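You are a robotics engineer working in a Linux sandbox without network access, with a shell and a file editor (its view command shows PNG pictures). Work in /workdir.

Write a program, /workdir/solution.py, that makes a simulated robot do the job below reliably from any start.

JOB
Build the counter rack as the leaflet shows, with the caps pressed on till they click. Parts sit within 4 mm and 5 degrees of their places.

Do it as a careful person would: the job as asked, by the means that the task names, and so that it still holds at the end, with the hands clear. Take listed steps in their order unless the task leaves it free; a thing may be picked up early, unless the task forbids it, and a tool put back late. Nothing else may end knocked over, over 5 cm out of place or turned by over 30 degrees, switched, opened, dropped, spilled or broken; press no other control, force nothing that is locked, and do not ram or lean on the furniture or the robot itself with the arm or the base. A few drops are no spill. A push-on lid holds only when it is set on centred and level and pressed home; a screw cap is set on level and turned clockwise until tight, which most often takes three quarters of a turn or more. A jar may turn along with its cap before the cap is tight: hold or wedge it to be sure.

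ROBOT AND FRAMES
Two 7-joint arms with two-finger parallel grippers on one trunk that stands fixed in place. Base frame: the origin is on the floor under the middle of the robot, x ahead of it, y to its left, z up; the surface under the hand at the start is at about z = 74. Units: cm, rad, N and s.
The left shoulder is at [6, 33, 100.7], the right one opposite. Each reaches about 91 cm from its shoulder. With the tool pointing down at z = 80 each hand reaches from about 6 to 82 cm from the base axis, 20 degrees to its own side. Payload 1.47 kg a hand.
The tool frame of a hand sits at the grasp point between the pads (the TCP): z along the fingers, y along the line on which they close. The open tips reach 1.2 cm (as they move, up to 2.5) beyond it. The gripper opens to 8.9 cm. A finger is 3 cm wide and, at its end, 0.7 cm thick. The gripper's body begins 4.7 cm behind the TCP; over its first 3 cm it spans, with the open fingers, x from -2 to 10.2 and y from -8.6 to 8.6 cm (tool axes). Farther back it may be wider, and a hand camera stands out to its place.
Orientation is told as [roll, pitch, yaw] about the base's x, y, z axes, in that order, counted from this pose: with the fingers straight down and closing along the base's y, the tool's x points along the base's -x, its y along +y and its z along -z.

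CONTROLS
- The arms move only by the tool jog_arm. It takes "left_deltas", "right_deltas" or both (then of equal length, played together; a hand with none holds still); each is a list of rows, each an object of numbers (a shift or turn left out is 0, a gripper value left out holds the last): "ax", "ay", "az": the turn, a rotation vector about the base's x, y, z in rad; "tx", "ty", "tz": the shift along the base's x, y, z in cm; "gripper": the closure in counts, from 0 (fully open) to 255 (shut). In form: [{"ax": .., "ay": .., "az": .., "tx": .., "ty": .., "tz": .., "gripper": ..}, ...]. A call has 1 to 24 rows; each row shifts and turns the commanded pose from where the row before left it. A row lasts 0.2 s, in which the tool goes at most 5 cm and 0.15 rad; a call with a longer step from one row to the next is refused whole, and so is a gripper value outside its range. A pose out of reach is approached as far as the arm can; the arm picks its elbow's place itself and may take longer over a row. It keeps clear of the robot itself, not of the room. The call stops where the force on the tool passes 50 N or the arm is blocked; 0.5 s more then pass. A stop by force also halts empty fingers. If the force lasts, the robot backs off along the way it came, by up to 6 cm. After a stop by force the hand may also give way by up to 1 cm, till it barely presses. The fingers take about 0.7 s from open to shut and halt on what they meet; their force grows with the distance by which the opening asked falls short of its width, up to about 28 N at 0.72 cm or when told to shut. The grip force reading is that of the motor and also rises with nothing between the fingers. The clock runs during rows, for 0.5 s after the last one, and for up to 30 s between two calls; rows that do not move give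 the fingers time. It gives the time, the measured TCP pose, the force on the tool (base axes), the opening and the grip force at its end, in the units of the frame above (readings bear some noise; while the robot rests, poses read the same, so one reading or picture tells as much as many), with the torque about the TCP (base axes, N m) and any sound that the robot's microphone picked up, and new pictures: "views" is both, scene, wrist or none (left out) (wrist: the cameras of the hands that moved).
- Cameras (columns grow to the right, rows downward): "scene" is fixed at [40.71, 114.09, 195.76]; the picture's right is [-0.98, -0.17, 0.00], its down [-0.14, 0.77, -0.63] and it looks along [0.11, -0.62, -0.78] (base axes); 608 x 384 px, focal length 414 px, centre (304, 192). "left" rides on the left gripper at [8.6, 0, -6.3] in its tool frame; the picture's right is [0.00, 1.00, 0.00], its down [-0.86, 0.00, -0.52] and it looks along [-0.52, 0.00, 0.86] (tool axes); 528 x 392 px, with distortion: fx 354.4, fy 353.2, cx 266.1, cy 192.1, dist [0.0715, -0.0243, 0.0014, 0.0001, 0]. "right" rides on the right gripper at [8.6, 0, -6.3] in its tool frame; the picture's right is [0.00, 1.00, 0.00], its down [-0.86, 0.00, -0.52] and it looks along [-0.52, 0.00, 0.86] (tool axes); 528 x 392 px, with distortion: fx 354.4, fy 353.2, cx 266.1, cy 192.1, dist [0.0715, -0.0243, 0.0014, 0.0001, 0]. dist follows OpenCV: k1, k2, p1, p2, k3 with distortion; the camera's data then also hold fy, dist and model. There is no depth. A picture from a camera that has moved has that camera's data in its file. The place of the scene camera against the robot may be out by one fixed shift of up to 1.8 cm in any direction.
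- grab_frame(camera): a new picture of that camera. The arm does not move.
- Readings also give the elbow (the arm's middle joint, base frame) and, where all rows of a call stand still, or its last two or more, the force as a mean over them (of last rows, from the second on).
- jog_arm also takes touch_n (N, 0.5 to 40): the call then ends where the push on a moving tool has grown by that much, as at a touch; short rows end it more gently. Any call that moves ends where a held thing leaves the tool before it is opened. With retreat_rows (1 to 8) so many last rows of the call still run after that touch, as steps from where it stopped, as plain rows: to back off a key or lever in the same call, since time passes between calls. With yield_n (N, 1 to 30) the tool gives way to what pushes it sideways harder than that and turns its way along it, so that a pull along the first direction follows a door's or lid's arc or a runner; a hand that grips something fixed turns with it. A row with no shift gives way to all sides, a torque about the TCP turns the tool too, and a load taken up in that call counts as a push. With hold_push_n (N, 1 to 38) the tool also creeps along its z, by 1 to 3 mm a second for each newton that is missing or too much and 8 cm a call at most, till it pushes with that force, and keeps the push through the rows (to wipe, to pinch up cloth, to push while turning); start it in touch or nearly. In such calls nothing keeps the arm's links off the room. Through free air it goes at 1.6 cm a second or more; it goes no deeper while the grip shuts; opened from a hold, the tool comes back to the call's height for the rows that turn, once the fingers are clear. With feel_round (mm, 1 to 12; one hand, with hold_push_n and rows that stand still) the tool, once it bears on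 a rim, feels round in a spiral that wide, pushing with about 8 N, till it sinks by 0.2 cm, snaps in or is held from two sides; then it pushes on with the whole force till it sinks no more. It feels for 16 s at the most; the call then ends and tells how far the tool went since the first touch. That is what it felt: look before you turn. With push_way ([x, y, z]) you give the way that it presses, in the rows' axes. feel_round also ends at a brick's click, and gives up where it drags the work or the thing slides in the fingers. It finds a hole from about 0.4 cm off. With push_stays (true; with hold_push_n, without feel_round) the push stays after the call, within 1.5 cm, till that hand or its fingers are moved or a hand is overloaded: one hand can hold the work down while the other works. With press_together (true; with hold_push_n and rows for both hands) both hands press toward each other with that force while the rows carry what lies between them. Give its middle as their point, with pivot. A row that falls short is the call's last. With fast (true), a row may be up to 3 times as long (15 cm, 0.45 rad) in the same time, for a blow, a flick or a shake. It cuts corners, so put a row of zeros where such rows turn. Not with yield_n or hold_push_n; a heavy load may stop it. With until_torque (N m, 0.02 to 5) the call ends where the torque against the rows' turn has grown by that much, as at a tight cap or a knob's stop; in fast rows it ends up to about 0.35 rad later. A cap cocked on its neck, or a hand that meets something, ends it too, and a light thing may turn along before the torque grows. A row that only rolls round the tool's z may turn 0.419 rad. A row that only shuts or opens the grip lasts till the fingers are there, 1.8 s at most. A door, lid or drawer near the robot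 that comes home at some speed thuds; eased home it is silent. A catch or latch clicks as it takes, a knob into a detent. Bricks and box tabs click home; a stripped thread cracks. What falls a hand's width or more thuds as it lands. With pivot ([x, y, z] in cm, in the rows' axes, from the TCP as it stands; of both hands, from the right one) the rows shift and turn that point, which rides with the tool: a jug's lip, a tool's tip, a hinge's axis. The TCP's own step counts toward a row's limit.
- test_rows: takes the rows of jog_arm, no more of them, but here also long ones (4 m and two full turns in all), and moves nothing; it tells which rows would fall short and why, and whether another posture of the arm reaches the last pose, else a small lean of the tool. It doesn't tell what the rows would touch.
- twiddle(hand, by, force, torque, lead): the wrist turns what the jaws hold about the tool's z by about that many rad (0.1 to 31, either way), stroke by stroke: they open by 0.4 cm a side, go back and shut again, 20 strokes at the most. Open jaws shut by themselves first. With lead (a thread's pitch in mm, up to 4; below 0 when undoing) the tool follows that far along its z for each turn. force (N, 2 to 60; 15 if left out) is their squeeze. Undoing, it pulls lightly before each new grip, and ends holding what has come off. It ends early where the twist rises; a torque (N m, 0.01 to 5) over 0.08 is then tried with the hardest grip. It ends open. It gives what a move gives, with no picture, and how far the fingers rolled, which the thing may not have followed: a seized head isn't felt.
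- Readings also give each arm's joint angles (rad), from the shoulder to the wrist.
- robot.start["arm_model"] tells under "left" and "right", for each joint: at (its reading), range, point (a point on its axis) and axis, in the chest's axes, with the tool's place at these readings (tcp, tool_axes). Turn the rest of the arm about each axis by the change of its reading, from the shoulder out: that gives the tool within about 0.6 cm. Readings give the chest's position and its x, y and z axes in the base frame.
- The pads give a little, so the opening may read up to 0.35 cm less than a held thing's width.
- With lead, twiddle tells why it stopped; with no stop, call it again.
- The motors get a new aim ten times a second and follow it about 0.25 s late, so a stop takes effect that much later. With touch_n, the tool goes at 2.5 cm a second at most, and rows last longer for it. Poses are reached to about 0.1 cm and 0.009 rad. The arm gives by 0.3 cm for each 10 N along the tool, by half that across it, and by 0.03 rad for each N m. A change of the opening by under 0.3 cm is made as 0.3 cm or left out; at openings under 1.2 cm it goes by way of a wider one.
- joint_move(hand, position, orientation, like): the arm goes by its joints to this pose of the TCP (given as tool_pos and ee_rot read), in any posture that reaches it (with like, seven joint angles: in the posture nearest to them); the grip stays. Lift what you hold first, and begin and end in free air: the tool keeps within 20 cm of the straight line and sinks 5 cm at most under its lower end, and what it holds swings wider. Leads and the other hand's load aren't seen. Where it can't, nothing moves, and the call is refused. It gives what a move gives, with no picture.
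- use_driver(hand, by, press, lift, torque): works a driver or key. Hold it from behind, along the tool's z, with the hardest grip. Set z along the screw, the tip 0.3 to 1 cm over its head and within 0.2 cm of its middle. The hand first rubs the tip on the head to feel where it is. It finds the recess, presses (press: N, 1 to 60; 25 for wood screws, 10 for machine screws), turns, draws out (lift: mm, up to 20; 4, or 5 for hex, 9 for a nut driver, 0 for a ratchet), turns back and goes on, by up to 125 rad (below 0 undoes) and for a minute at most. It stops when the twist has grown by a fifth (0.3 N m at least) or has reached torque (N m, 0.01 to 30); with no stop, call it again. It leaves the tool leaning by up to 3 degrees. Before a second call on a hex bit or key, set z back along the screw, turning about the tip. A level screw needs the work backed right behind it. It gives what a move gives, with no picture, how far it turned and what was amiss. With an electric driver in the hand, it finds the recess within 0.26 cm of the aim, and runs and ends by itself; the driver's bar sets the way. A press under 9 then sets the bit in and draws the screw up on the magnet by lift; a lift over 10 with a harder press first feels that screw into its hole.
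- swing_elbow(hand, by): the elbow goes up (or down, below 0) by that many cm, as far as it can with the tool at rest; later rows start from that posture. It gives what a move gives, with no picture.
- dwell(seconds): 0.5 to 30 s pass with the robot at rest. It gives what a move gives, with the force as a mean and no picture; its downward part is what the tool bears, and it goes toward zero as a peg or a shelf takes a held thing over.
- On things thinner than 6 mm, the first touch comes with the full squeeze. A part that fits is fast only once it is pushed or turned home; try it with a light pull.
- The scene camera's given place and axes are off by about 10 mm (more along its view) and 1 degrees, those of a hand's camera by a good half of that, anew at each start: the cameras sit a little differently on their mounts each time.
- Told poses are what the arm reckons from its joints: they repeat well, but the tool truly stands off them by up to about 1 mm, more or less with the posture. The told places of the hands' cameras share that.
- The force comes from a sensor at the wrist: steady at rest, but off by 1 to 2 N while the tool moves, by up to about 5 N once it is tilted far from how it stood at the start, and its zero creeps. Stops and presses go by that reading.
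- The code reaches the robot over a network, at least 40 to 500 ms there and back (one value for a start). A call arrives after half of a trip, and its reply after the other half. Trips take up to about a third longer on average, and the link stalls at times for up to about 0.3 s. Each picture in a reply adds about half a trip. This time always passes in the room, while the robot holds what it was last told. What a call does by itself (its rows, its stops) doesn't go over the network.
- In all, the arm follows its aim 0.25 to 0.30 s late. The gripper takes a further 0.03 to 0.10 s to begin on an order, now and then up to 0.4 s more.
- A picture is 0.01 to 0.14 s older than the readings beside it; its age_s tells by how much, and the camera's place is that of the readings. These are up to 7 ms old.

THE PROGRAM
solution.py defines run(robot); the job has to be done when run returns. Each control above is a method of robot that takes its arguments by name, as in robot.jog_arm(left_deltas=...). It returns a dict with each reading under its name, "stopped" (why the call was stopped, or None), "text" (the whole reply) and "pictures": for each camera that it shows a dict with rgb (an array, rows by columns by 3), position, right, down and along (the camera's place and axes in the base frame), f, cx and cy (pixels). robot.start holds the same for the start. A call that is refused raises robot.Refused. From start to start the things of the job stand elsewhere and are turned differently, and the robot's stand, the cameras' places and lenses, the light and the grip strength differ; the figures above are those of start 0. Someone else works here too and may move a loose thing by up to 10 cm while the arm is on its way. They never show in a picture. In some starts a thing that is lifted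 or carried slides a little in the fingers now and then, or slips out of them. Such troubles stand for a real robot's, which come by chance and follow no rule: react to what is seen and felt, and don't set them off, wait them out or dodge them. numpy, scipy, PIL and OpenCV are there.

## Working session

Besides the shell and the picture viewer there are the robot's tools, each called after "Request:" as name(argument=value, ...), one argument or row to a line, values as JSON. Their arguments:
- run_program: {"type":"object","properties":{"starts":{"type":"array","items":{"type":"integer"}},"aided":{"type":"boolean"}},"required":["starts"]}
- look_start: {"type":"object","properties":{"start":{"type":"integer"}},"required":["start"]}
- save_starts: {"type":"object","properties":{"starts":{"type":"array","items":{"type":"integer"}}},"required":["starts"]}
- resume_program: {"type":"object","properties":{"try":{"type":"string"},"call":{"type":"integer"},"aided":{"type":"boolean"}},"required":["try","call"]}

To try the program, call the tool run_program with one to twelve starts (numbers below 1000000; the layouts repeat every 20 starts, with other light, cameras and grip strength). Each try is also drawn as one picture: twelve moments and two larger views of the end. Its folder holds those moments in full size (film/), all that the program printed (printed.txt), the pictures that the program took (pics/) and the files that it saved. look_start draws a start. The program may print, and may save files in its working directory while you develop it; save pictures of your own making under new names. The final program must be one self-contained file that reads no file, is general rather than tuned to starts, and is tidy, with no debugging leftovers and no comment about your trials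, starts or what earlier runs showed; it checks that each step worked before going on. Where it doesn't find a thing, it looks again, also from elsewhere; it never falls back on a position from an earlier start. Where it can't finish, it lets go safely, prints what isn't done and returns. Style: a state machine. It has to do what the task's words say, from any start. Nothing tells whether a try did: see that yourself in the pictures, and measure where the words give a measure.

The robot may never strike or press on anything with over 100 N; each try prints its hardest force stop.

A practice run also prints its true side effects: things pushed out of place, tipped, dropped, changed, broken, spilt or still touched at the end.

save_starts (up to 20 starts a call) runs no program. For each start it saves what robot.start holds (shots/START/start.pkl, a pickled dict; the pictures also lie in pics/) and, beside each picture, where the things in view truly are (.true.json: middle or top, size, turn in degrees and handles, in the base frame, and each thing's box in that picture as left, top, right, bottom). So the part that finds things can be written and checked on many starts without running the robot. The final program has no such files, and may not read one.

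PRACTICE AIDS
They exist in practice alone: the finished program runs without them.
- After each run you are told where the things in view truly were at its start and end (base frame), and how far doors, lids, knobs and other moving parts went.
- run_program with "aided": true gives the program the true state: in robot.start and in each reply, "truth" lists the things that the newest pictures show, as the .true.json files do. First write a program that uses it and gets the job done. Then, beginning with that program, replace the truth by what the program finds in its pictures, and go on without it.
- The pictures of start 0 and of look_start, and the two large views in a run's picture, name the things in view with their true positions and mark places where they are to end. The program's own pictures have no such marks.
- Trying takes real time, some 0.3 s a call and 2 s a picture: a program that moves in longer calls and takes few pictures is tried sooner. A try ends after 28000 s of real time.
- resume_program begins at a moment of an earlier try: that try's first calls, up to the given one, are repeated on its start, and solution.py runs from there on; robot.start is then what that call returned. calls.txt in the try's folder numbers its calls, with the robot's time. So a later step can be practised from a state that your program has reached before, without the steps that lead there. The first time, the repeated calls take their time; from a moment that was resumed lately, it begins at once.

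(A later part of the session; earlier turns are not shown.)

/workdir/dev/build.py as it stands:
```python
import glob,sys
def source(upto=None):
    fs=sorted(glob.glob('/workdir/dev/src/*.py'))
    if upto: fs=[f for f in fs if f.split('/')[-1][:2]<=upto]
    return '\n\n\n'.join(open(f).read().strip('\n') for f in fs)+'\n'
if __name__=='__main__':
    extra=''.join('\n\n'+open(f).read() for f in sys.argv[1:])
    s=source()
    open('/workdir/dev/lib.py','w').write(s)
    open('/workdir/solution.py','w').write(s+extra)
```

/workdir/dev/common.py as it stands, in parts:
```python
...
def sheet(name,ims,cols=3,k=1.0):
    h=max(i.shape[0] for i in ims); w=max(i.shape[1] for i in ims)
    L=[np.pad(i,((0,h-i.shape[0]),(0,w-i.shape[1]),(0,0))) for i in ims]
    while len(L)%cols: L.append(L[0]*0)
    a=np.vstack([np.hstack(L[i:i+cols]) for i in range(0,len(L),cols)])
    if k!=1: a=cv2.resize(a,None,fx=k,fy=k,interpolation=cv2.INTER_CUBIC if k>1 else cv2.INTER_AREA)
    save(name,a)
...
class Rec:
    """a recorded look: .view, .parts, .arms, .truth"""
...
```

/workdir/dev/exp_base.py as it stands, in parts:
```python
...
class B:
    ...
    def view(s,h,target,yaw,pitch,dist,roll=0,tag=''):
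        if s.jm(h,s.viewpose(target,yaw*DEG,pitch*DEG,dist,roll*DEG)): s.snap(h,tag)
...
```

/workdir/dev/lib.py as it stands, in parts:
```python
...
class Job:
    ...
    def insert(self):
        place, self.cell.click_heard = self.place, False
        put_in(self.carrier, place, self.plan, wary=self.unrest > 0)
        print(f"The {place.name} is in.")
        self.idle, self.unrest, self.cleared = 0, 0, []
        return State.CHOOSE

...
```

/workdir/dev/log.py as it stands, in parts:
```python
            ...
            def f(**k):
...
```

Request:
run_program(
  starts=[28,30,31,33,36,57,41,47,22,38],
  aided=true,
)

```text
start 28: the program ran to its end; ended at 1175 s after 715 calls; force stops 0; side effects: none; picture: runs/022_start28/film.png
truly, at the start (base frame, cm): rack upright middle [72.5, 46.5, 84.7], turned 129.0 degrees; rack beam middle [62.6, -26.2, 75.1], turned 0.0 degrees; rack upright middle [61.9, 41.6, 85.5], turned 73.0 degrees; rack beam middle [59.1, -30.4, 75.1], turned 0.0 degrees; rack upright middle [81.8, 13.7, 84.7], turned 151.0 degrees; rack beam middle [50.3, -44.4, 75.1], turned -178.0 degrees; rack upright middle [75.4, 36.7, 84.7], turned 162.0 degrees; rack beam middle [60.4, -39.0, 75.1], turned -1.0 degrees; rack deck middle [59.5, 23.9, 75.4], turned 2.0 degrees; rack deck middle [68.4, -60.1, 75.4], turned 21.0 degrees; upright cap middle [39.4, -10.8, 74.9], turned -74.0 degrees; upright cap middle [86.1, -0.9, 74.9], turned 63.0 degrees; upright cap middle [48.3, -15.4, 74.9], turned -37.0 degrees; upright cap middle [39.6, -20.5, 74.9], turned -104.0 degrees
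truly, at the end (base frame, cm): rack upright middle [59.5, 7.8, 85.9], turned -91.0 degrees; rack beam middle [59.5, -5.0, 91.8], turned -90.0 degrees; rack upright middle [72.5, 7.8, 85.9], turned -90.0 degrees; rack upright middle [59.5, -17.8, 85.9], turned 90.0 degrees; rack beam middle [59.5, -5.0, 81.3], turned 90.0 degrees; rack upright middle [72.5, -17.7, 85.9], turned 90.0 degrees; rack deck middle [66.1, -5.1, 93.5], turned -90.0 degrees; rack deck middle [66.0, -4.9, 83.0], turned 90.0 degrees; upright cap middle [59.5, 8.4, 96.3], turned 90.0 degrees; upright cap middle [72.5, 8.4, 96.4], turned -180.0 degrees; upright cap middle [59.4, -18.5, 96.3], turned -90.0 degrees; upright cap middle [72.6, -18.4, 96.3], turned -1.0 degrees
The far left upright is in.
The far right upright is in.
The near left upright is in.
The near right upright is in.
The lower far beam is in.
The lower near beam is in.
The lower deck is in.
The upper far beam is in.
The upper near beam is in.
The upper deck is in.
The cap of the far left upright is in.
The cap of the far left upright has clicked.
The cap of the far right upright is in.
The cap of the far right upright has clicked.
The cap of the near left upright is in.
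The cap of the near left upright has clicked.
PICK: the right hand did not get hold of the cap
PICK: the cap is no longer where it was
The cap of the near right upright is in.
The cap of the near right upright has clicked.
The rack is built.

start 30: the program ran to its end; ended at 1270 s after 723 calls; force stops 0; side effects: none; picture: runs/022_start30/film.png
truly, at the start (base frame, cm): rack beam middle [61.4, -20.3, 75.1], turned 8.0 degrees; rack upright middle [69.8, 50.8, 84.7], turned 131.0 degrees; rack beam middle [64.0, -25.0, 75.1], turned 0.0 degrees; rack upright middle [85.2, 36.8, 84.7], turned -41.0 degrees; rack beam middle [52.1, -29.2, 75.1], turned -175.0 degrees; rack upright middle [65.1, 27.5, 84.7], turned -89.0 degrees; rack beam middle [59.4, -35.4, 75.1], turned 6.0 degrees; rack deck middle [89.6, 23.7, 75.4], turned -12.0 degrees; rack deck middle [60.8, -50.4, 75.4], turned -157.0 degrees; upright cap middle [40.5, -7.5, 74.9], turned 138.0 degrees; upright cap middle [57.4, 27.0, 74.9], turned -5.0 degrees; upright cap middle [48.6, 0.4, 74.9], turned 28.0 degrees; upright cap middle [41.2, 10.8, 74.9], turned -26.0 degrees; rack plinth middle [66.0, 0.0, 75.9], turned -90.0 degrees; upright holder middle [65.5, 43.0, 75.5], turned -90.0 degrees
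truly, at the end (base frame, cm): rack upright middle [59.5, 12.7, 85.9], turned -90.0 degrees; rack beam middle [59.5, 0.0, 91.8], turned 90.0 degrees; rack upright middle [72.6, -12.7, 86.0], turned 90.0 degrees; rack beam middle [72.6, 0.0, 91.8], turned 90.0 degrees; rack upright middle [59.5, -12.8, 85.9], turned 90.0 degrees; rack beam middle [72.6, 0.0, 81.3], turned -90.0 degrees; rack upright middle [72.5, 12.8, 85.9], turned -90.0 degrees; rack beam middle [59.5, -0.1, 81.3], turned -90.0 degrees; rack deck middle [66.2, -0.1, 93.5], turned -90.0 degrees; rack deck middle [66.1, 0.0, 83.0], turned -90.0 degrees; upright cap middle [72.5, 13.4, 96.3], turned -90.0 degrees; upright cap middle [59.4, -13.5, 96.3], turned 2.0 degrees; upright cap middle [72.6, -13.4, 96.3], turned -90.0 degrees; upright holder middle [65.5, 43.0, 75.5], turned -90.0 degrees
The far left upright is in.
The far right upright is in.
INSERT: the upright has slid in the fingers
INSERT: the upright has slid in the fingers
The near left upright is in.
The near right upright is in.
The lower far beam is in.
The lower near beam is in.
The lower deck is in.
The upper far beam is in.
The upper near beam is in.
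The upper deck is in.
The cap of the far left upright is in.
The cap of the far left upright has clicked.
The cap of the far right upright is in.
The cap of the far right upright has clicked.
The cap of the near left upright is in.
The cap of the near left upright has clicked.
The cap of the near right upright is in.
The cap of the near right upright has clicked.
The rack is built.

start 31: the program ran to its end; ended at 1175 s after 722 calls; force stops 0; side effects: none; picture: runs/022_start31/film.png
truly, at the start (base frame, cm): rack upright middle [42.7, 31.0, 84.7], turned 26.0 degrees; rack beam middle [65.0, -16.6, 75.1], turned 0.0 degrees; rack upright middle [48.7, 19.0, 84.7], turned 84.0 degrees; rack beam middle [63.9, -21.0, 75.1], turned 4.0 degrees; rack upright middle [91.2, 40.1, 84.7], turned 36.0 degrees; rack beam middle [41.1, -2.3, 75.1], turned 59.0 degrees; rack upright middle [38.5, 22.0, 84.7], turned -131.0 degrees; rack beam middle [60.8, -31.9, 75.1], turned -3.0 degrees; rack deck middle [75.4, 33.2, 75.4], turned -1.0 degrees; rack deck middle [63.6, -43.8, 75.4], turned 9.0 degrees; upright cap middle [58.4, 40.9, 74.9], turned 71.0 degrees; upright cap middle [48.9, 32.0, 74.9], turned -98.0 degrees; upright cap middle [41.0, -24.8, 74.9], turned -167.0 degrees; upright cap middle [44.9, 12.3, 74.9], turned 154.0 degrees
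truly, at the end (base frame, cm): rack upright middle [59.5, 17.8, 85.9], turned -90.0 degrees; rack beam middle [59.5, 5.0, 91.8], turned 90.0 degrees; rack upright middle [72.5, -7.7, 85.9], turned 90.0 degrees; rack beam middle [72.6, 5.0, 91.8], turned -90.0 degrees; rack upright middle [59.5, -7.8, 85.9], turned 90.0 degrees; rack beam middle [72.6, 5.0, 81.3], turned 90.0 degrees; rack upright middle [72.5, 17.8, 85.9], turned -90.0 degrees; rack beam middle [59.5, 5.0, 81.3], turned -90.0 degrees; rack deck middle [66.1, 5.0, 93.5], turned 90.0 degrees; rack deck middle [66.0, 4.9, 83.0], turned -90.0 degrees; upright cap middle [59.5, -8.4, 96.4], turned 0.0 degrees; upright cap middle [59.5, 18.4, 96.3], turned -90.0 degrees; upright cap middle [72.6, -8.4, 96.3], turned 90.0 degrees; upright cap middle [72.5, 18.4, 96.3], turned 91.0 degrees
The far left upright is in.
The far right upright is in.
The near left upright is in.
The near right upright is in.
The lower far beam is in.
The lower near beam is in.
The lower deck is in.
The upper far beam is in.
The upper near beam is in.
The upper deck is in.
The cap of the far left upright is in.
The cap of the far left upright has clicked.
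The cap of the far right upright is in.
The cap of the far right upright has clicked.
The cap of the near left upright is in.
The cap of the near left upright has clicked.
The cap of the near right upright is in.
The cap of the near right upright has clicked.
The rack is built.

start 33: the program ran to its end; ended at 1759 s after 1079 calls; force stops 0; side effects: none; picture: runs/022_start33/film.png
truly, at the start (base frame, cm): rack upright middle [50.2, 40.7, 84.7], turned -125.0 degrees; rack beam middle [42.0, -32.1, 75.1], turned -80.0 degrees; rack upright middle [86.6, 26.8, 84.7], turned 178.0 degrees; rack beam middle [64.0, -35.0, 75.1], turned 0.0 degrees; rack upright middle [32.3, 2.1, 84.7], turned -145.0 degrees; rack beam middle [63.8, -39.6, 75.1], turned -5.0 degrees; rack upright middle [68.5, 44.7, 84.7], turned 19.0 degrees; rack beam middle [62.7, -45.8, 75.1], turned -6.0 degrees; rack deck middle [69.0, 19.2, 75.4], turned 9.0 degrees; rack deck middle [51.0, -59.0, 75.4], turned 176.0 degrees; upright cap middle [62.3, -30.8, 74.9], turned 96.0 degrees; upright cap middle [48.6, 10.3, 74.9], turned 143.0 degrees; upright cap middle [39.4, 11.5, 74.9], turned -81.0 degrees; upright cap middle [42.3, 0.9, 74.9], turned 88.0 degrees; upright holder middle [65.5, 33.0, 75.5], turned -90.0 degrees; rack plinth middle [66.0, -10.0, 75.9], turned -90.0 degrees
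truly, at the end (base frame, cm): rack upright middle [59.5, 2.7, 85.9], turned -91.0 degrees; rack beam middle [72.6, -10.1, 81.3], turned -90.0 degrees; rack upright middle [59.5, -22.8, 85.9], turned 90.0 degrees; rack beam middle [72.6, -10.0, 91.8], turned 90.0 degrees; rack upright middle [72.5, 2.7, 85.9], turned -90.0 degrees; rack beam middle [59.5, -10.1, 91.8], turned 90.0 degrees; rack upright middle [72.6, -22.8, 85.9], turned 90.0 degrees; rack beam middle [59.5, -10.0, 81.3], turned -90.0 degrees; rack deck middle [66.1, -10.1, 83.0], turned 90.0 degrees; rack deck middle [66.1, -10.1, 93.5], turned -90.0 degrees; upright cap middle [59.5, -23.5, 96.3], turned 90.0 degrees; upright cap middle [72.6, -23.5, 96.3], turned 91.0 degrees; upright cap middle [59.5, 3.3, 96.3], turned -91.0 degrees; upright cap middle [72.5, 3.4, 96.3], turned 91.0 degrees; upright holder middle [65.5, 33.0, 75.5], turned -90.0 degrees
The far left upright is in.
The far right upright is in.
The near left upright is in.
INSERT: the upright slipped out of the fingers
The near right upright is in.
The lower far beam is in.
INSERT: the beam slipped out of the fingers
INSERT: the beam does not sit right as the lower near beam
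INSERT: the beam is no longer where it was
The lower deck is in.
PICK: the right hand touched something on its way to the beam
PICK: the beam is no longer where it was
The upper far beam is in.
The upper near beam is in.
The upper deck is in.
The cap of the far left upright is in.
The cap of the far left upright has clicked.
The cap of the far right upright is in.
The cap of the far right upright has clicked.
CHOOSE: the cap is out of reach
The cap of the near left upright is in.
The cap of the near left upright has clicked.
The cap of the near right upright is in.
The cap of the near right upright has clicked.
The rack is built.

start 36: the program ran to its end; ended at 1592 s after 962 calls; force stops 0; side effects: none; picture: runs/022_start36/film.png
truly, at the start (base frame, cm): rack upright middle [86.8, 52.4, 84.7], turned 17.0 degrees; rack beam middle [65.4, -19.9, 75.1], turned 1.0 degrees; rack upright middle [68.7, 50.3, 84.7], turned 159.0 degrees; rack beam middle [70.6, -26.8, 75.1], turned 168.0 degrees; rack upright middle [33.2, 15.2, 84.7], turned -45.0 degrees; rack beam middle [39.2, -27.8, 75.1], turned 119.0 degrees; rack upright middle [58.0, 50.3, 84.7], turned -158.0 degrees; rack beam middle [65.7, -34.4, 75.1], turned -1.0 degrees; rack deck middle [64.9, 27.3, 75.4], turned 9.0 degrees; rack deck middle [66.7, -49.6, 75.4], turned 81.0 degrees; upright cap middle [82.8, -1.8, 74.9], turned 134.0 degrees; upright cap middle [49.3, 24.8, 74.9], turned -9.0 degrees; upright cap middle [49.1, -0.8, 74.9], turned 104.0 degrees; upright cap middle [47.2, 11.1, 74.9], turned 70.0 degrees; rack plinth middle [66.0, 0.0, 75.9], turned -90.0 degrees
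truly, at the end (base frame, cm): rack upright middle [59.5, -12.8, 85.9], turned 90.0 degrees; rack beam middle [59.4, 0.0, 91.8], turned 90.0 degrees; rack upright middle [72.6, -12.7, 86.0], turned 90.0 degrees; rack beam middle [72.6, 0.1, 91.8], turned 90.0 degrees; rack upright middle [72.5, 12.8, 85.9], turned -90.0 degrees; rack upright middle [59.5, 12.8, 85.9], turned -90.0 degrees; rack beam middle [59.5, 0.0, 81.3], turned -90.0 degrees; rack deck middle [66.1, 0.1, 93.5], turned 90.0 degrees; rack deck middle [66.0, 0.0, 83.0], turned 90.0 degrees; upright cap middle [72.5, 13.5, 96.3], turned 90.0 degrees; upright cap middle [72.6, -13.3, 96.4], turned 89.0 degrees; upright cap middle [59.4, -13.4, 96.3], turned 90.0 degrees
The far left upright is in.
The far right upright is in.
The near left upright is in.
The near right upright is in.
The lower far beam is in.
PICK: the right hand touched something on its way to the beam
PICK: the beam is no longer where it was
The lower near beam is in.
The lower deck is in.
INSERT: the beam slipped out of the fingers
The upper far beam is in.
The upper near beam is in.
The upper deck is in.
The cap of the far left upright is in.
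The cap of the far left upright has clicked.
The cap of the far right upright is in.
The cap of the far right upright has clicked.
The cap of the near left upright is in.
The cap of the near left upright has clicked.
The cap of the near right upright is in.
The cap of the near right upright has clicked.
The rack is built.

start 57: the program ran to its end; ended at 1311 s after 732 calls; force stops 0; side effects: none; picture: runs/022_start57/film.png
truly, at the start (base frame, cm): rack upright middle [73.4, 46.2, 84.7], turned 44.0 degrees; rack beam middle [72.0, -24.5, 75.1], turned -2.0 degrees; rack upright middle [46.1, 33.2, 84.7], turned -158.0 degrees; rack beam middle [69.4, -31.5, 75.1], turned -1.0 degrees; rack upright middle [61.2, 54.0, 75.0], turned 2.0 degrees; rack beam middle [64.1, -35.9, 75.1], turned 0.0 degrees; rack upright middle [85.6, 32.9, 84.7], turned 17.0 degrees; rack beam middle [69.4, -41.4, 75.1], turned -9.0 degrees; rack deck middle [71.1, 20.5, 75.4], turned 2.0 degrees; rack deck middle [62.3, -54.5, 75.4], turned -1.0 degrees; upright cap middle [85.3, -9.9, 74.9], turned -178.0 degrees; upright cap middle [58.3, -15.8, 74.9], turned 28.0 degrees; upright cap middle [39.6, 10.4, 74.9], turned 33.0 degrees; upright cap middle [51.1, -26.6, 74.9], turned 12.0 degrees; rack plinth middle [71.0, -5.0, 75.9], turned -90.0 degrees
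truly, at the end (base frame, cm): rack upright middle [77.5, -17.8, 85.9], turned 90.0 degrees; rack beam middle [64.5, -5.0, 91.8], turned 90.0 degrees; rack upright middle [77.5, 7.8, 85.9], turned -90.0 degrees; rack beam middle [77.5, -5.0, 81.3], turned 90.0 degrees; rack upright middle [64.5, -17.7, 85.9], turned 90.0 degrees; rack beam middle [77.6, -5.0, 91.8], turned 90.0 degrees; rack upright middle [64.5, 7.8, 85.9], turned -90.0 degrees; rack beam middle [64.5, -5.0, 81.3], turned -90.0 degrees; rack deck middle [71.1, -4.9, 93.5], turned -90.0 degrees; rack deck middle [71.0, -5.0, 83.0], turned 90.0 degrees; upright cap middle [64.5, 8.4, 96.3], turned -90.0 degrees; upright cap middle [64.5, -18.4, 96.3], turned 90.0 degrees; upright cap middle [77.5, 8.4, 96.3], turned -90.0 degrees; upright cap middle [77.6, -18.4, 96.3], turned 90.0 degrees; upright holder middle [70.5, 38.0, 75.5], turned -90.0 degrees
The far left upright is in.
The far right upright is in.
The near left upright is in.
The near right upright is in.
The lower far beam is in.
The lower near beam is in.
The lower deck is in.
The upper far beam is in.
The upper near beam is in.
The upper deck is in.
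The cap of the far left upright is in.
The cap of the far left upright has clicked.
The cap of the far right upright is in.
The cap of the far right upright has clicked.
The cap of the near left upright is in.
The cap of the near left upright has clicked.
The cap of the near right upright is in.
The cap of the near right upright has clicked.
The rack is built.

start 41: the program ran to its end; ended at 1382 s after 784 calls; force stops 0; side effects: none; picture: runs/022_start41/film.png
truly, at the start (base frame, cm): rack upright middle [74.8, 52.6, 84.7], turned -8.0 degrees; rack beam middle [38.2, -2.7, 75.1], turned -7.0 degrees; rack upright middle [83.5, 16.2, 84.7], turned 126.0 degrees; rack beam middle [70.1, -23.6, 75.1], turned 11.0 degrees; rack upright middle [73.5, 29.2, 77.8], turned -178.0 degrees; rack beam middle [64.3, -29.0, 75.1], turned 0.0 degrees; rack upright middle [65.0, 53.3, 84.7], turned -45.0 degrees; rack beam middle [61.1, -34.4, 75.1], turned -8.0 degrees; rack deck middle [67.8, 28.3, 75.4], turned 2.0 degrees; rack deck middle [62.8, -50.7, 75.4], turned -154.0 degrees; upright cap middle [48.2, 4.4, 74.9], turned 114.0 degrees; upright cap middle [82.7, 9.8, 74.9], turned -126.0 degrees; upright cap middle [42.9, -27.2, 74.9], turned 75.0 degrees; upright cap middle [51.5, 14.4, 74.9], turned 54.0 degrees; rack plinth middle [66.0, 0.0, 75.9], turned -90.0 degrees; upright holder middle [65.5, 43.0, 75.5], turned -90.0 degrees
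truly, at the end (base frame, cm): rack upright middle [59.5, 12.7, 86.0], turned -90.0 degrees; rack upright middle [72.5, -12.8, 85.9], turned 90.0 degrees; rack beam middle [72.5, 0.0, 91.8], turned 90.0 degrees; rack upright middle [59.5, -12.8, 85.9], turned 90.0 degrees; rack beam middle [59.5, -0.1, 91.8], turned 90.0 degrees; rack upright middle [72.5, 12.8, 85.9], turned -90.0 degrees; rack beam middle [59.5, -0.1, 81.3], turned -90.0 degrees; rack deck middle [59.9, 18.4, 84.5], turned 72.0 degrees; rack deck middle [66.0, -0.2, 83.0], turned -90.0 degrees; upright cap middle [48.2, 4.4, 74.9], turned 114.0 degrees; upright cap middle [42.9, -27.2, 74.9], turned 75.0 degrees; upright cap middle [51.5, 14.4, 74.9], turned 54.0 degrees
The far left upright is in.
The far right upright is in.
The near left upright is in.
The near right upright is in.
The lower far beam is in.
PICK: the beam has been shifted
The lower near beam is in.
The lower deck is in.
The upper far beam is in.
The upper near beam is in.
INSERT: the deck slipped out of the fingers
SURVEY: not yet found: deck
SURVEY: not yet found: deck
SURVEY: not yet found: deck
SURVEY: not yet found: deck
Not done: upper deck, cap of the far left upright, cap of the far right upright, cap of the near left upright, cap of the near right upright.

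start 47: the program ran to its end; ended at 1308 s after 799 calls; force stops 0; side effects: none; picture: runs/022_start47/film.png
truly, at the start (base frame, cm): rack upright middle [71.9, 44.2, 84.7], turned 122.0 degrees; rack beam middle [64.6, -29.4, 75.1], turned 4.0 degrees; rack upright middle [52.1, 39.9, 84.7], turned 90.0 degrees; rack beam middle [68.0, -34.9, 75.1], turned -8.0 degrees; rack upright middle [57.0, 27.4, 84.7], turned 96.0 degrees; rack beam middle [63.5, -40.9, 75.1], turned 1.0 degrees; rack upright middle [92.5, 29.2, 84.7], turned 138.0 degrees; rack beam middle [64.3, -44.7, 75.1], turned 1.0 degrees; rack deck middle [60.9, 15.8, 75.4], turned -4.0 degrees; rack deck middle [61.4, -60.5, 75.4], turned -118.0 degrees; upright cap middle [85.2, -3.7, 74.9], turned 122.0 degrees; upright cap middle [52.9, -5.8, 74.9], turned 24.0 degrees; upright cap middle [35.8, -17.1, 74.9], turned 37.0 degrees; upright cap middle [50.5, -22.1, 74.9], turned 157.0 degrees; rack plinth middle [66.0, -10.0, 75.9], turned -90.0 degrees; upright holder middle [65.5, 33.0, 75.5], turned -90.0 degrees
truly, at the end (base frame, cm): rack upright middle [59.5, 2.7, 85.9], turned -90.0 degrees; rack beam middle [59.5, -10.0, 91.8], turned 90.0 degrees; rack upright middle [72.5, -22.7, 85.9], turned 90.0 degrees; rack upright middle [72.5, 2.8, 85.9], turned -90.0 degrees; rack beam middle [72.6, -10.0, 91.8], turned 90.0 degrees; rack upright middle [59.5, -22.8, 85.9], turned 90.0 degrees; rack beam middle [59.5, -10.0, 81.3], turned -90.0 degrees; rack deck middle [66.1, -10.0, 93.5], turned 90.0 degrees; rack deck middle [66.1, -10.1, 83.0], turned -90.0 degrees; upright cap middle [72.5, 3.4, 96.3], turned -180.0 degrees; upright cap middle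 [59.5, -23.5, 96.3], turned -90.0 degrees; upright cap middle [59.5, 3.4, 96.4], turned 180.0 degrees; upright cap middle [72.6, -23.4, 96.3], turned 90.0 degrees
The far left upright is in.
The far right upright is in.
The near left upright is in.
The near right upright is in.
The lower far beam is in.
The lower near beam is in.
The lower deck is in.
INSERT: the beam has slid in the fingers
INSERT: the upright is no longer where it was
The upper far beam is in.
The upper near beam is in.
The upper deck is in.
The cap of the far left upright is in.
The cap of the far left upright has clicked.
The cap of the far right upright is in.
The cap of the far right upright has clicked.
The cap of the near left upright is in.
The cap of the near left upright has clicked.
The cap of the near right upright is in.
The cap of the near right upright has clicked.
Not done: the upper near beam does not seem to sit right.

start 22: the program ran to its end; ended at 1137 s after 705 calls; force stops 0; side effects: none; picture: runs/022_start22/film.png
truly, at the start (base frame, cm): rack upright middle [82.3, 33.4, 84.7], turned -22.0 degrees; rack beam middle [66.3, -19.9, 75.1], turned 6.0 degrees; rack upright middle [47.9, 32.3, 84.7], turned -95.0 degrees; rack beam middle [36.1, -11.9, 75.1], turned -85.0 degrees; rack upright middle [79.5, 40.5, 84.7], turned 111.0 degrees; rack beam middle [65.1, -25.4, 75.1], turned -1.0 degrees; rack upright middle [58.0, 35.4, 77.8], turned 164.0 degrees; rack beam middle [55.5, -30.6, 75.1], turned -3.0 degrees; rack deck middle [64.9, 31.3, 75.4], turned -6.0 degrees; rack deck middle [45.7, -48.3, 75.4], turned 44.0 degrees; upright cap middle [42.3, 46.9, 74.9], turned 127.0 degrees; upright cap middle [51.9, 4.3, 74.9], turned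 -161.0 degrees; upright cap middle [49.2, 14.0, 74.9], turned 159.0 degrees; upright cap middle [85.4, 9.3, 74.9], turned -180.0 degrees; rack plinth middle [66.0, 5.0, 75.9], turned -90.0 degrees
truly, at the end (base frame, cm): rack upright middle [59.5, 17.8, 85.9], turned -90.0 degrees; rack upright middle [72.6, -7.7, 86.0], turned 90.0 degrees; rack beam middle [72.6, 5.1, 81.3], turned -90.0 degrees; rack upright middle [59.5, -7.8, 85.9], turned 90.0 degrees; rack beam middle [59.5, 5.0, 91.8], turned -90.0 degrees; rack upright middle [72.5, 17.8, 85.9], turned -90.0 degrees; rack beam middle [59.5, 5.0, 81.3], turned -90.0 degrees; rack deck middle [66.1, 5.1, 93.5], turned 90.0 degrees; rack deck middle [66.0, 5.0, 83.0], turned -90.0 degrees; upright cap middle [59.5, 18.4, 96.3], turned 89.0 degrees; upright cap middle [59.5, -8.4, 96.4], turned 180.0 degrees; upright cap middle [72.5, 18.5, 96.3], turned 90.0 degrees; upright cap middle [72.6, -8.3, 96.4], turned 91.0 degrees; upright holder middle [65.9, 49.3, 75.5], turned -87.0 degrees
The far left upright is in.
The far right upright is in.
The near left upright is in.
The near right upright is in.
The lower far beam is in.
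The lower near beam is in.
The lower deck is in.
The upper far beam is in.
The upper near beam is in.
The upper deck is in.
The cap of the far left upright is in.
The cap of the far left upright has clicked.
The cap of the far right upright is in.
The cap of the far right upright has clicked.
The cap of the near left upright is in.
The cap of the near left upright has clicked.
The cap of the near right upright is in.
The cap of the near right upright has clicked.
The rack is built.

start 38: the program ran to its end; ended at 1409 s after 801 calls; force stops 0; side effects: none; picture: runs/022_start38/film.png
truly, at the start (base frame, cm): rack upright middle [34.6, 40.0, 84.7], turned -49.0 degrees; rack beam middle [48.4, -17.9, 75.1], turned -91.0 degrees; rack upright middle [90.7, 38.0, 84.7], turned -8.0 degrees; rack beam middle [63.6, -25.8, 75.1], turned 3.0 degrees; rack upright middle [54.5, 52.7, 84.7], turned 73.0 degrees; rack beam middle [82.0, -5.6, 75.1], turned 73.0 degrees; rack upright middle [71.9, 53.3, 84.7], turned 179.0 degrees; rack beam middle [65.1, -31.3, 75.1], turned -2.0 degrees; rack deck middle [65.1, 28.8, 75.4], turned -178.0 degrees; rack deck middle [54.9, -52.0, 75.4], turned 67.0 degrees; upright cap middle [50.2, 2.1, 74.9], turned 134.0 degrees; upright cap middle [79.2, 16.0, 74.9], turned 117.0 degrees; upright cap middle [68.2, -21.2, 74.9], turned 22.0 degrees; upright cap middle [53.1, -11.0, 74.9], turned -128.0 degrees; rack plinth middle [66.0, 0.0, 75.9], turned -90.0 degrees
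truly, at the end (base frame, cm): rack upright middle [72.6, -12.8, 85.9], turned 90.0 degrees; rack beam middle [59.5, 0.0, 81.3], turned -90.0 degrees; rack upright middle [59.5, -12.8, 85.9], turned 89.0 degrees; rack beam middle [72.6, 0.0, 91.8], turned 90.0 degrees; rack upright middle [72.5, 12.7, 85.9], turned -90.0 degrees; rack upright middle [59.5, 12.8, 85.9], turned -90.0 degrees; rack beam middle [59.5, 0.0, 91.8], turned 90.0 degrees; rack deck middle [66.0, -0.1, 93.5], turned -90.0 degrees; rack deck middle [66.0, -0.1, 83.0], turned 90.0 degrees; upright cap middle [72.5, 13.4, 96.3], turned 91.0 degrees; upright cap middle [59.4, -13.5, 96.3], turned 88.0 degrees; upright cap middle [72.6, -13.4, 96.3], turned -1.0 degrees; upright cap middle [59.5, 13.5, 96.4], turned -90.0 degrees
The far left upright is in.
The far right upright is in.
The near left upright is in.
The near right upright is in.
The lower far beam is in.
The lower near beam is in.
The lower deck is in.
The upper far beam is in.
The upper near beam is in.
The upper deck is in.
The cap of the far left upright is in.
The cap of the far left upright has clicked.
The cap of the far right upright is in.
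The cap of the far right upright has clicked.
The cap of the near left upright is in.
The cap of the near left upright has clicked.
The cap of the near right upright is in.
The cap of the near right upright has clicked.
The rack is built.
```

View /workdir/runs/022_start41/film.png

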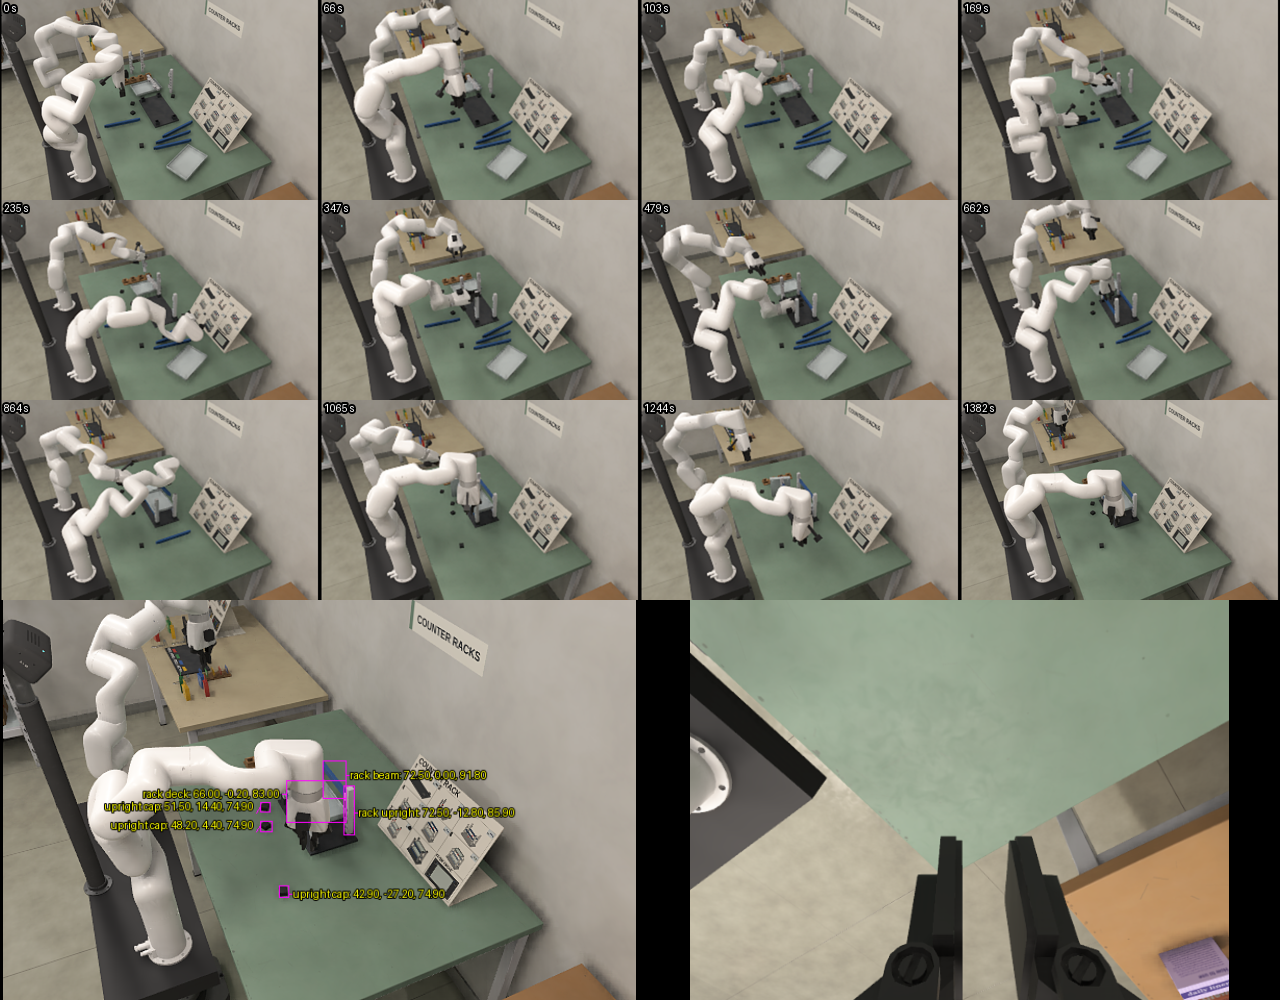

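```bash
cd /workdir; grep -n -E '^\[[0-9]+ [0-9]+s\] (!!|[A-Z]{4,})' runs/022_start41/log.txt | tail -22; cat dev/sl
```

```text
593:[550 999s] !! INSERT the deck slipped out of the fingers sup 0.54 n 60
594:[550 999s] RECOVER cpu 118
595:[550 999s] SURVEY cpu 118
619:[586 1048s] !! SURVEY not yet found: deck sup 0.06 n 83
620:[586 1048s] RECOVER cpu 128
621:[586 1048s] SURVEY cpu 128
644:[622 1102s] !! SURVEY not yet found: deck sup 0.06 n 83
645:[622 1102s] RECOVER cpu 137
646:[622 1102s] SURVEY cpu 137
672:[660 1166s] CHOOSE cpu 146
673:[660 1166s] SURVEY cpu 146
699:[699 1229s] !! SURVEY not yet found: deck sup 0.06 n 83
700:[699 1229s] RECOVER cpu 156
701:[699 1229s] CHOOSE cpu 156
702:[699 1229s] SURVEY cpu 156
737:[747 1301s] !! SURVEY not yet found: deck sup 0.17 n 107
738:[747 1301s] RECOVER cpu 167
739:[747 1301s] CHOOSE cpu 167
740:[747 1301s] SURVEY cpu 167
762:[782 1366s] CHOOSE cpu 178
763:[782 1366s] GIVE_UP cpu 178
764:[782 1366s] LEAVE cpu 178
#!/bin/bash
# short log: sl RUN FROM TO [width] [regex to leave out]
awk -v a=$2 -v b=$3 '{n=substr($1,2)+0; if(n>=a&&n<=b)print}' /workdir/runs/$1/log.txt | grep -v "\] ROUTE\|\] CHOOSE\|\] PICK\|\] INSERT\|\] RECOVER\|\] HAND_OVER\|\] SET_DOWN" | grep -v -E "${5:-zzzz}" | sed -e 's/  */ /g' -e 's/\[ /[/g' -e 's/-0\.\([] ]\)/0\1/g' -e 's/0\.\([] ]\)/0\1/g' -e 's/ \]/]/g' -e 's/\([[ -]\)0\./\1./g' -e 's/ 0 0 0\]/]/' -e 's/^\[\([0-9]*\) [0-9]*s\]/\1/' | cut -c1-${4:-190}
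```

```bash
cd /workdir; dev/sl 022_start41 530 552 230; dev/sl 022_start41 553 590 200 'move|jog'; cat tmp/v2.py; ls runs/022_start41/rec | sort -n | tail -60 | tr '\n' ' '
```

```text
530 move L -> [62.74 16.61 116.04] F [-1.6 -.1 -.2] op 1.51 
532 load [528, 531] 532 [.07 .04 -.03] [.1 -.4 0] sup .63 n 46
532 work [.07 .05 0] [.1 -.7 .1] err [-.02 0 -.03] tilt .9/0 err [.02 -.02 .05] tilt .1/0
532 settle True height .08 -> .07 to end [-.05 -.02 -.07] [-.1 .8 -.3]
533 jog R G184 -> [59.57 .01 93.5] F [1. .9 .3] op 2.44 
534 jog R [-.02 -.01 4.] -> [59.44 -.03 97.15] F [1.3 .8 .2] op 2.44 
536 move L -> [45.53 11.2 117.2] F [.2 -.2 -.3] op 1.51 
537 move L -> [41.02 .28 102.47] F [2. -.5 -1.9] op 1.51 
538 seated [535, 538] [.06 .03 .05] [0 .6 0] misfit .08 err [0 -.07 -.05] tilt .6/0
539 jog R [0 0 4.58] -> [59.43 -.04 101.7] F [1.1 .8 0] op 2.44 
539 pick left deck [67.8 28.32 75.4] cost 5.1 at [0 7.05 4.35] z [0 0 -1.] y [0 -1. 0] .3
540 move L -> [52.85 36.15 111.98] F [.5 0 -.6] op 1.51 
541 move L -> [67.53 35.41 86.32] F [.3 .1 -.3] op 1.51 
542 jog L G143 -> [67.53 35.43 86.32] F [.4 0 -.3] op 3.92 
543 loose deck [.05 -.06 0] [0 0 .3] sup .54 n 60 err [.06 -.04 0] tilt .0/0
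544 jog L [.01 -.06 -3.2 0 0 .01] -> [67.52 35.31 83.14] F [.1 -.1 -.6] op 3.92 
545 jog L [0 0 -4.8] -> [67.51 35.3 78.38] F [.1 .2 0] op 3.92 
546 jog L G255 -> [67.52 35.3 78.42] F [-.5 -.3 -.4] op .29 
547 jog L [0 0 4.5] -> [67.52 35.35 82.87] F [.4 0 -2.8] op .32 
547 put left upper deck [66.12 -.1 92.14] cost 1.2 drop .0 z [0 0 -1.]
548 move R -> [44.84 -52.03 117.39] F [.9 .8 .2] op 2.44 
549 move L -> [63.86 32.48 105.42] F [-.4 0 -2.5] op .35 
550 move L -> [64.07 18.06 106.02] F [-.2 -1.5 -.4] op .0 STOP stopped (left hand): the held thing left the tool; the commanded pose is now the measured one 
550 !! INSERT the deck slipped out of the fingers sup .54 n 60
550 SURVEY cpu 118
551 move L -> [43.23 42.26 121.34] F [.4 0 -.3] op .0 
552 move R -> [40.61 -44.77 121.1] F [.9 .9 .5] op 2.44 
586 stock [555, 586]
586 !! SURVEY not yet found: deck sup .06 n 83
586 SURVEY cpu 128
import sys; sys.path.insert(0,'/workdir/dev')
from common import *
ims=[]
for a in sys.argv[2:]:
    run,ns=a.split(':')
    for n in ns.split(','):
        r=Rec(run,int(n)); ims.append(overlay(r.view,r.parts,k=float(sys.argv[1].split('x')[0]),gamma=.7))
sheet('a',ims,int(sys.argv[1].split('x')[1]))
622.pkl 626.pkl 628.pkl 633.pkl 638.pkl 640.pkl 642.pkl 644.pkl 647.pkl 649.pkl 651.pkl 653.pkl 656.pkl 658.pkl 660.pkl 664.pkl 666.pkl 670.pkl 675.pkl 677.pkl 679.pkl 681.pkl 684.pkl 686.pkl 688.pkl 690.pkl 692.pkl 694.pkl 696.pkl 699.pkl 703.pkl 705.pkl 707.pkl 709.pkl 711.pkl 714.pkl 716.pkl 718.pkl 723.pkl 728.pkl 730.pkl 735.pkl 738.pkl 744.pkl 747.pkl 751.pkl 753.pkl 755.pkl 757.pkl 759.pkl 762.pkl 764.pkl 766.pkl 768.pkl 770.pkl 772.pkl 775.pkl 777.pkl 779.pkl 782.pkl 
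```

```bash
cd /workdir; export OMP_NUM_THREADS=1; ls runs/022_start41/rec | sort -n | awk -F. '$1>550 && $1<=586' | tr '\n' ' '; python3 - <<'E'
import sys,os; sys.path.insert(0,'dev')
from common import *
ns=sorted(int(f[:-4]) for f in os.listdir('runs/022_start41/rec')); ns=[n for n in ns if 550<n<=586]
R=[Rec('022_start41',n) for n in ns]
print([t for r in R for t in r.truth if t['name']=='rack deck' and t['centre'][1]>10][:1])
sheet('a',[(255*(r.view.rgb/255)**.8).astype(np.uint8) for r in R],4,0.62)
E
```

```text
555.pkl 557.pkl 559.pkl 561.pkl 563.pkl 565.pkl 568.pkl 570.pkl 572.pkl 574.pkl 576.pkl 578.pkl 581.pkl 586.pkl [{'name': 'rack deck', 'centre': [59.9, 18.4, 84.5], 'size': [21.6, 14.4, 2.8], 'yaw': 72.0, 'tilt': 73, 'foot_top_z': [73.8, 95.2]}]
```

View /workdir/tmp/a.png

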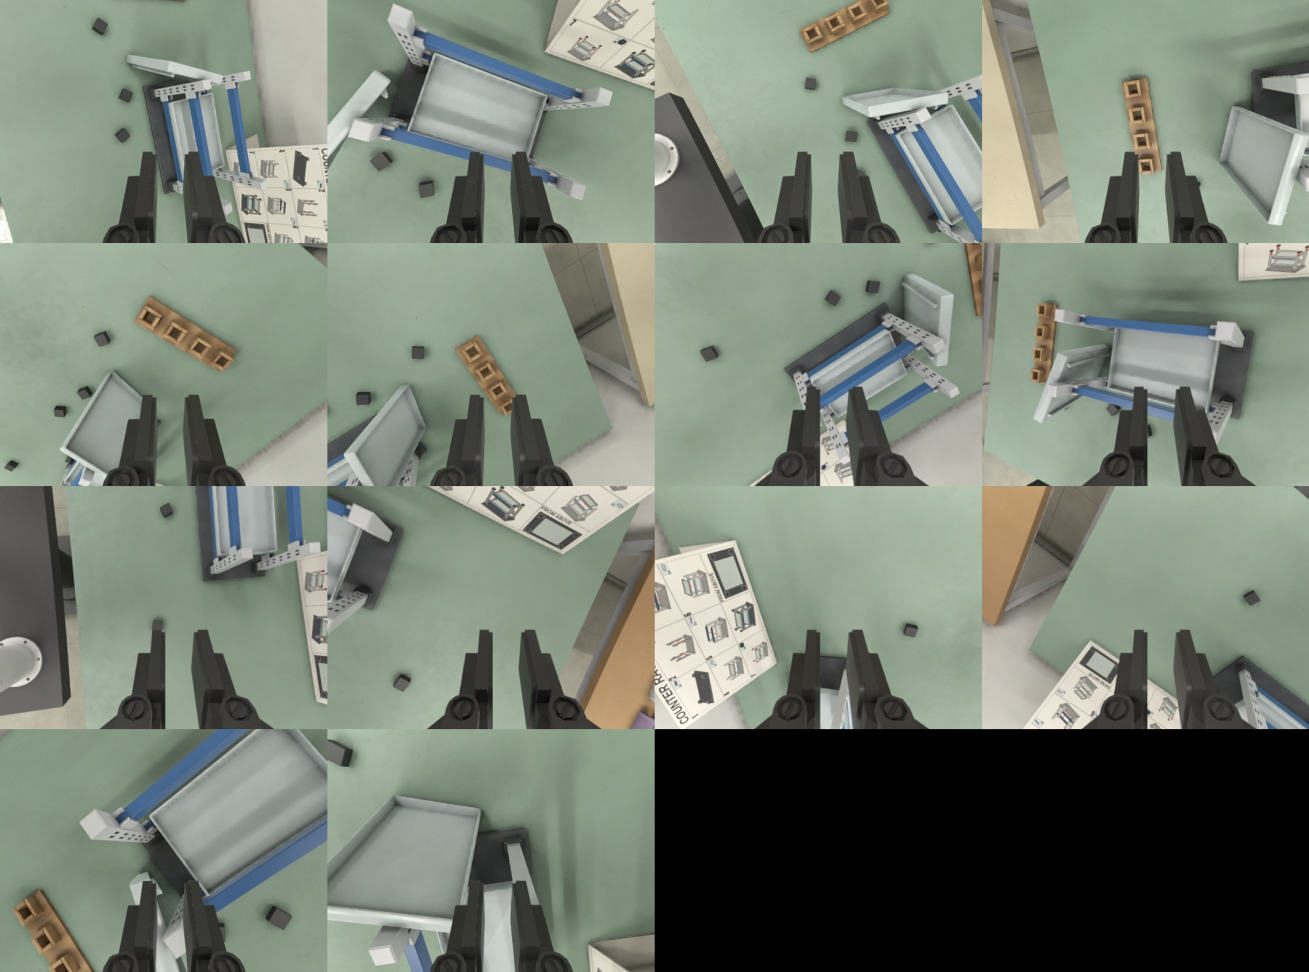

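```bash
cd /workdir; for r in runs/01[34]* runs/02[12]*; do grep -H -B1 -A45 'slipped out' $r/log.txt | grep -E 'held thing|slipped out|stock' | sed -e 's/runs\///' -e 's/\/log.txt//' -e 's/STOP.*//' -e 's/  */ /g' | cut -c1-170; done; cat dev/resume.py
```

```text
013_start0-[481 1049s] move L -> [ 66.55 12.32 105.2 ] F [-1.7 -9.7 -7.1] op 0.0 
013_start0:[481 1049s] !! SET_DOWN the deck slipped out of the fingers sup 0.27 n 278
013_start0-[513 1098s] stock [486, 513]
013_start0-[548 1164s] stock [517, 548]
013_start18-[527 1045s] jog R [ 0. 0. 4.5 -0. -0. 0. ] -> [ 63.7 -25.74 81.02] F [ 0.2 -0.5 0.4] op 0.0 
013_start18:[527 1045s] !! PICK the beam slipped out of the fingers sup 0.64 n 91
013_start18-[568 1107s] stock [532, 568] b[ 63.4 -23.1 74.7][-0. -1. 0.]
013_start9-[736 1567s] move R -> [ 58.27 -11.97 99.55] F [1.3 0.1 1.3] op 0.0 
013_start9:[736 1567s] !! INSERT the cap slipped out of the fingers sup 0.90 n 16
013_start9-[773 1628s] stock [742, 773] c[ 44.3 -26.2 75.4][-0. -1. -0.]
013_start9-[866 1844s] move L -> [ 58.47 -5.7 104.04] F [ 1.7 1.3 -0.1] op 0.0 
013_start9:[866 1844s] !! INSERT the cap slipped out of the fingers sup 0.84 n 26
013_start9-[901 1903s] stock [871, 901] c[ 68.7 -17.8 74.9]
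014_start34-[267 508s] jog R [ 0. 0. 4.5 0. 0. -0. ] -> [ 68.15 -55.16 80.95] F [ 0. 0.1 -0.4] op 0.0 
014_start34:[267 508s] !! PICK the deck slipped out of the fingers sup 0.76 n 98
014_start34-[297 550s] stock [272, 297] d[ 70.9 -48.8 75.4]
021_start35-[675 1288s] jog L [ 0. 0. 4.5 0. -0. -0. ] -> [63.73 32.23 81.2 ] F [-0.2 -0.5 0.5] op 0.0 
021_start35:[675 1288s] !! PICK the deck slipped out of the fingers sup 0.48 n 53
021_start35-[712 1349s] stock [681, 712] d[64. 25.3 75.4]
021_start43-[726 1158s] jog L [0. 0. 4.5 0. 0. 0. ] -> [ 46.67 -17.83 81.42] F [0.3 0.2 0.4] op 0.0 
021_start43:[726 1158s] !! PICK the cap slipped out of the fingers sup 0.76 n 12
021_start43-[768 1213s] stock [738, 768] c[ 46.7 -17.9 74.9]
022_start33-[146 286s] move L -> [ 82.69 7.93 102.3 ] F [ 0.2 -0.5 2.5] op 0.0 
022_start33:[146 286s] !! INSERT the upright slipped out of the fingers sup 0.59 n 78
022_start33-[179 326s] stock [154, 179] u[77.7 -4.9 75.9][ 0.1 -1. 0.1]
022_start33-[299 553s] move R -> [ 59.3 -32.09 100.79] F [-0.2 -0.2 2.2] op 0.0 
022_start33:[299 553s] !! INSERT the beam slipped out of the fingers sup 0.68 n 85
022_start33-[334 604s] stock [303, 334] b[ 58.9 -29.9 76.2][-0.1 1. -0.1] c[39.4 11.6 74.9]
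022_start36-[542 922s] move R -> [ 76.72 -27.8 89.77] F [-0.5 1.8 1.4] op 0.0 
022_start36:[542 922s] !! INSERT the beam slipped out of the fingers sup 0.72 n 92
022_start36-[576 970s] stock [548, 576] b[ 75.2 -28.2 74.7][-0. -1. -0.]
022_start41-[550 999s] move L -> [ 64.07 18.06 106.02] F [-0.2 -1.5 -0.4] op 0.0 
022_start41:[550 999s] !! INSERT the deck slipped out of the fingers sup 0.54 n 60
022_start41-[586 1048s] stock [555, 586]
"""resume.py RUN N [addon.py]: solution.py that takes up the beliefs of snapshot N (state entry after call N) of a run"""
import sys,pickle,os,subprocess
sys.path.insert(0,'/workdir/dev')
from common import *
run,n=sys.argv[1],int(sys.argv[2])
d=pickle.load(open(f'/workdir/runs/{run}/snap/{n}.pkl','rb'))
def plain(x):
    if isinstance(x,np.ndarray): return x.tolist()
    if isinstance(x,dict): return {k:plain(v) for k,v in x.items()}
    if isinstance(x,(list,tuple)): return [plain(v) for v in x]
    return x.item() if isinstance(x,np.generic) else x
d['model']=load(int(run.split('start')[1])%20)['arm_model']
open('/workdir/tmp/_resume.py','w').write('_SNAP = '+repr(plain(d))+'''
def _restored(robot):
    start = dict(robot.dwell(seconds=0.5)); start["arm_model"] = _SNAP["model"]
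    class R:
        Refused = robot.Refused
        def __getattr__(s, name): return getattr(robot, name)
    r = R(); r.start = start
    job = Job(r); cell = job.cell; cell.unseen = []
    SH = {x.name: x for x in (PLINTH, UPRIGHT, BEAM, DECK, CAP, HOLDER, LEAFLET)}
    cell.parts = [Part(SH[name], np.array(frame), done) for name, frame, done in _SNAP["parts"]]
    job.places = rack_places(cell.parts[0])
    for place, k in zip(job.places, _SNAP["places"]): place.part = None if k is None else cell.parts[k]
    for place in job.places[-4:]: place.clicked = bool(place.part)
    job.lost = [Part(SH[name], np.array(f)) if k is None else cell.parts[k] for name, f, k in _SNAP["lost"]]
    job.unsure, job.clearing = _SNAP["unsure"], _SNAP["clearing"]
    for arm in cell.arms:
        d = _SNAP["arms"][arm.name]; arm.camera.error, arm.camera.table_tone = np.array(d["error"]), np.array(d["tone"])
        arm.way_back = [np.array(v) for v in d["way_back"]]
        if d["load"] is not None:
            arm.load, arm.grip, arm.pinch = cell.parts[d["load"]], np.array(d["grip"]), d["pinch"]; arm.load.frame = arm.tool @ arm.grip
        arm.withdraw()
    _NOW["n"] += %d + 1
    return job
def run(robot):
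    job = _restored(robot)
    job.run(State.SURVEY if job.unsure else State.ROUTE if job.carrier else State.CHOOSE)
'''%n)
subprocess.run(['python3','/workdir/dev/build.py','/workdir/dev/log.py','/workdir/tmp/_resume.py',*sys.argv[3:]])
```

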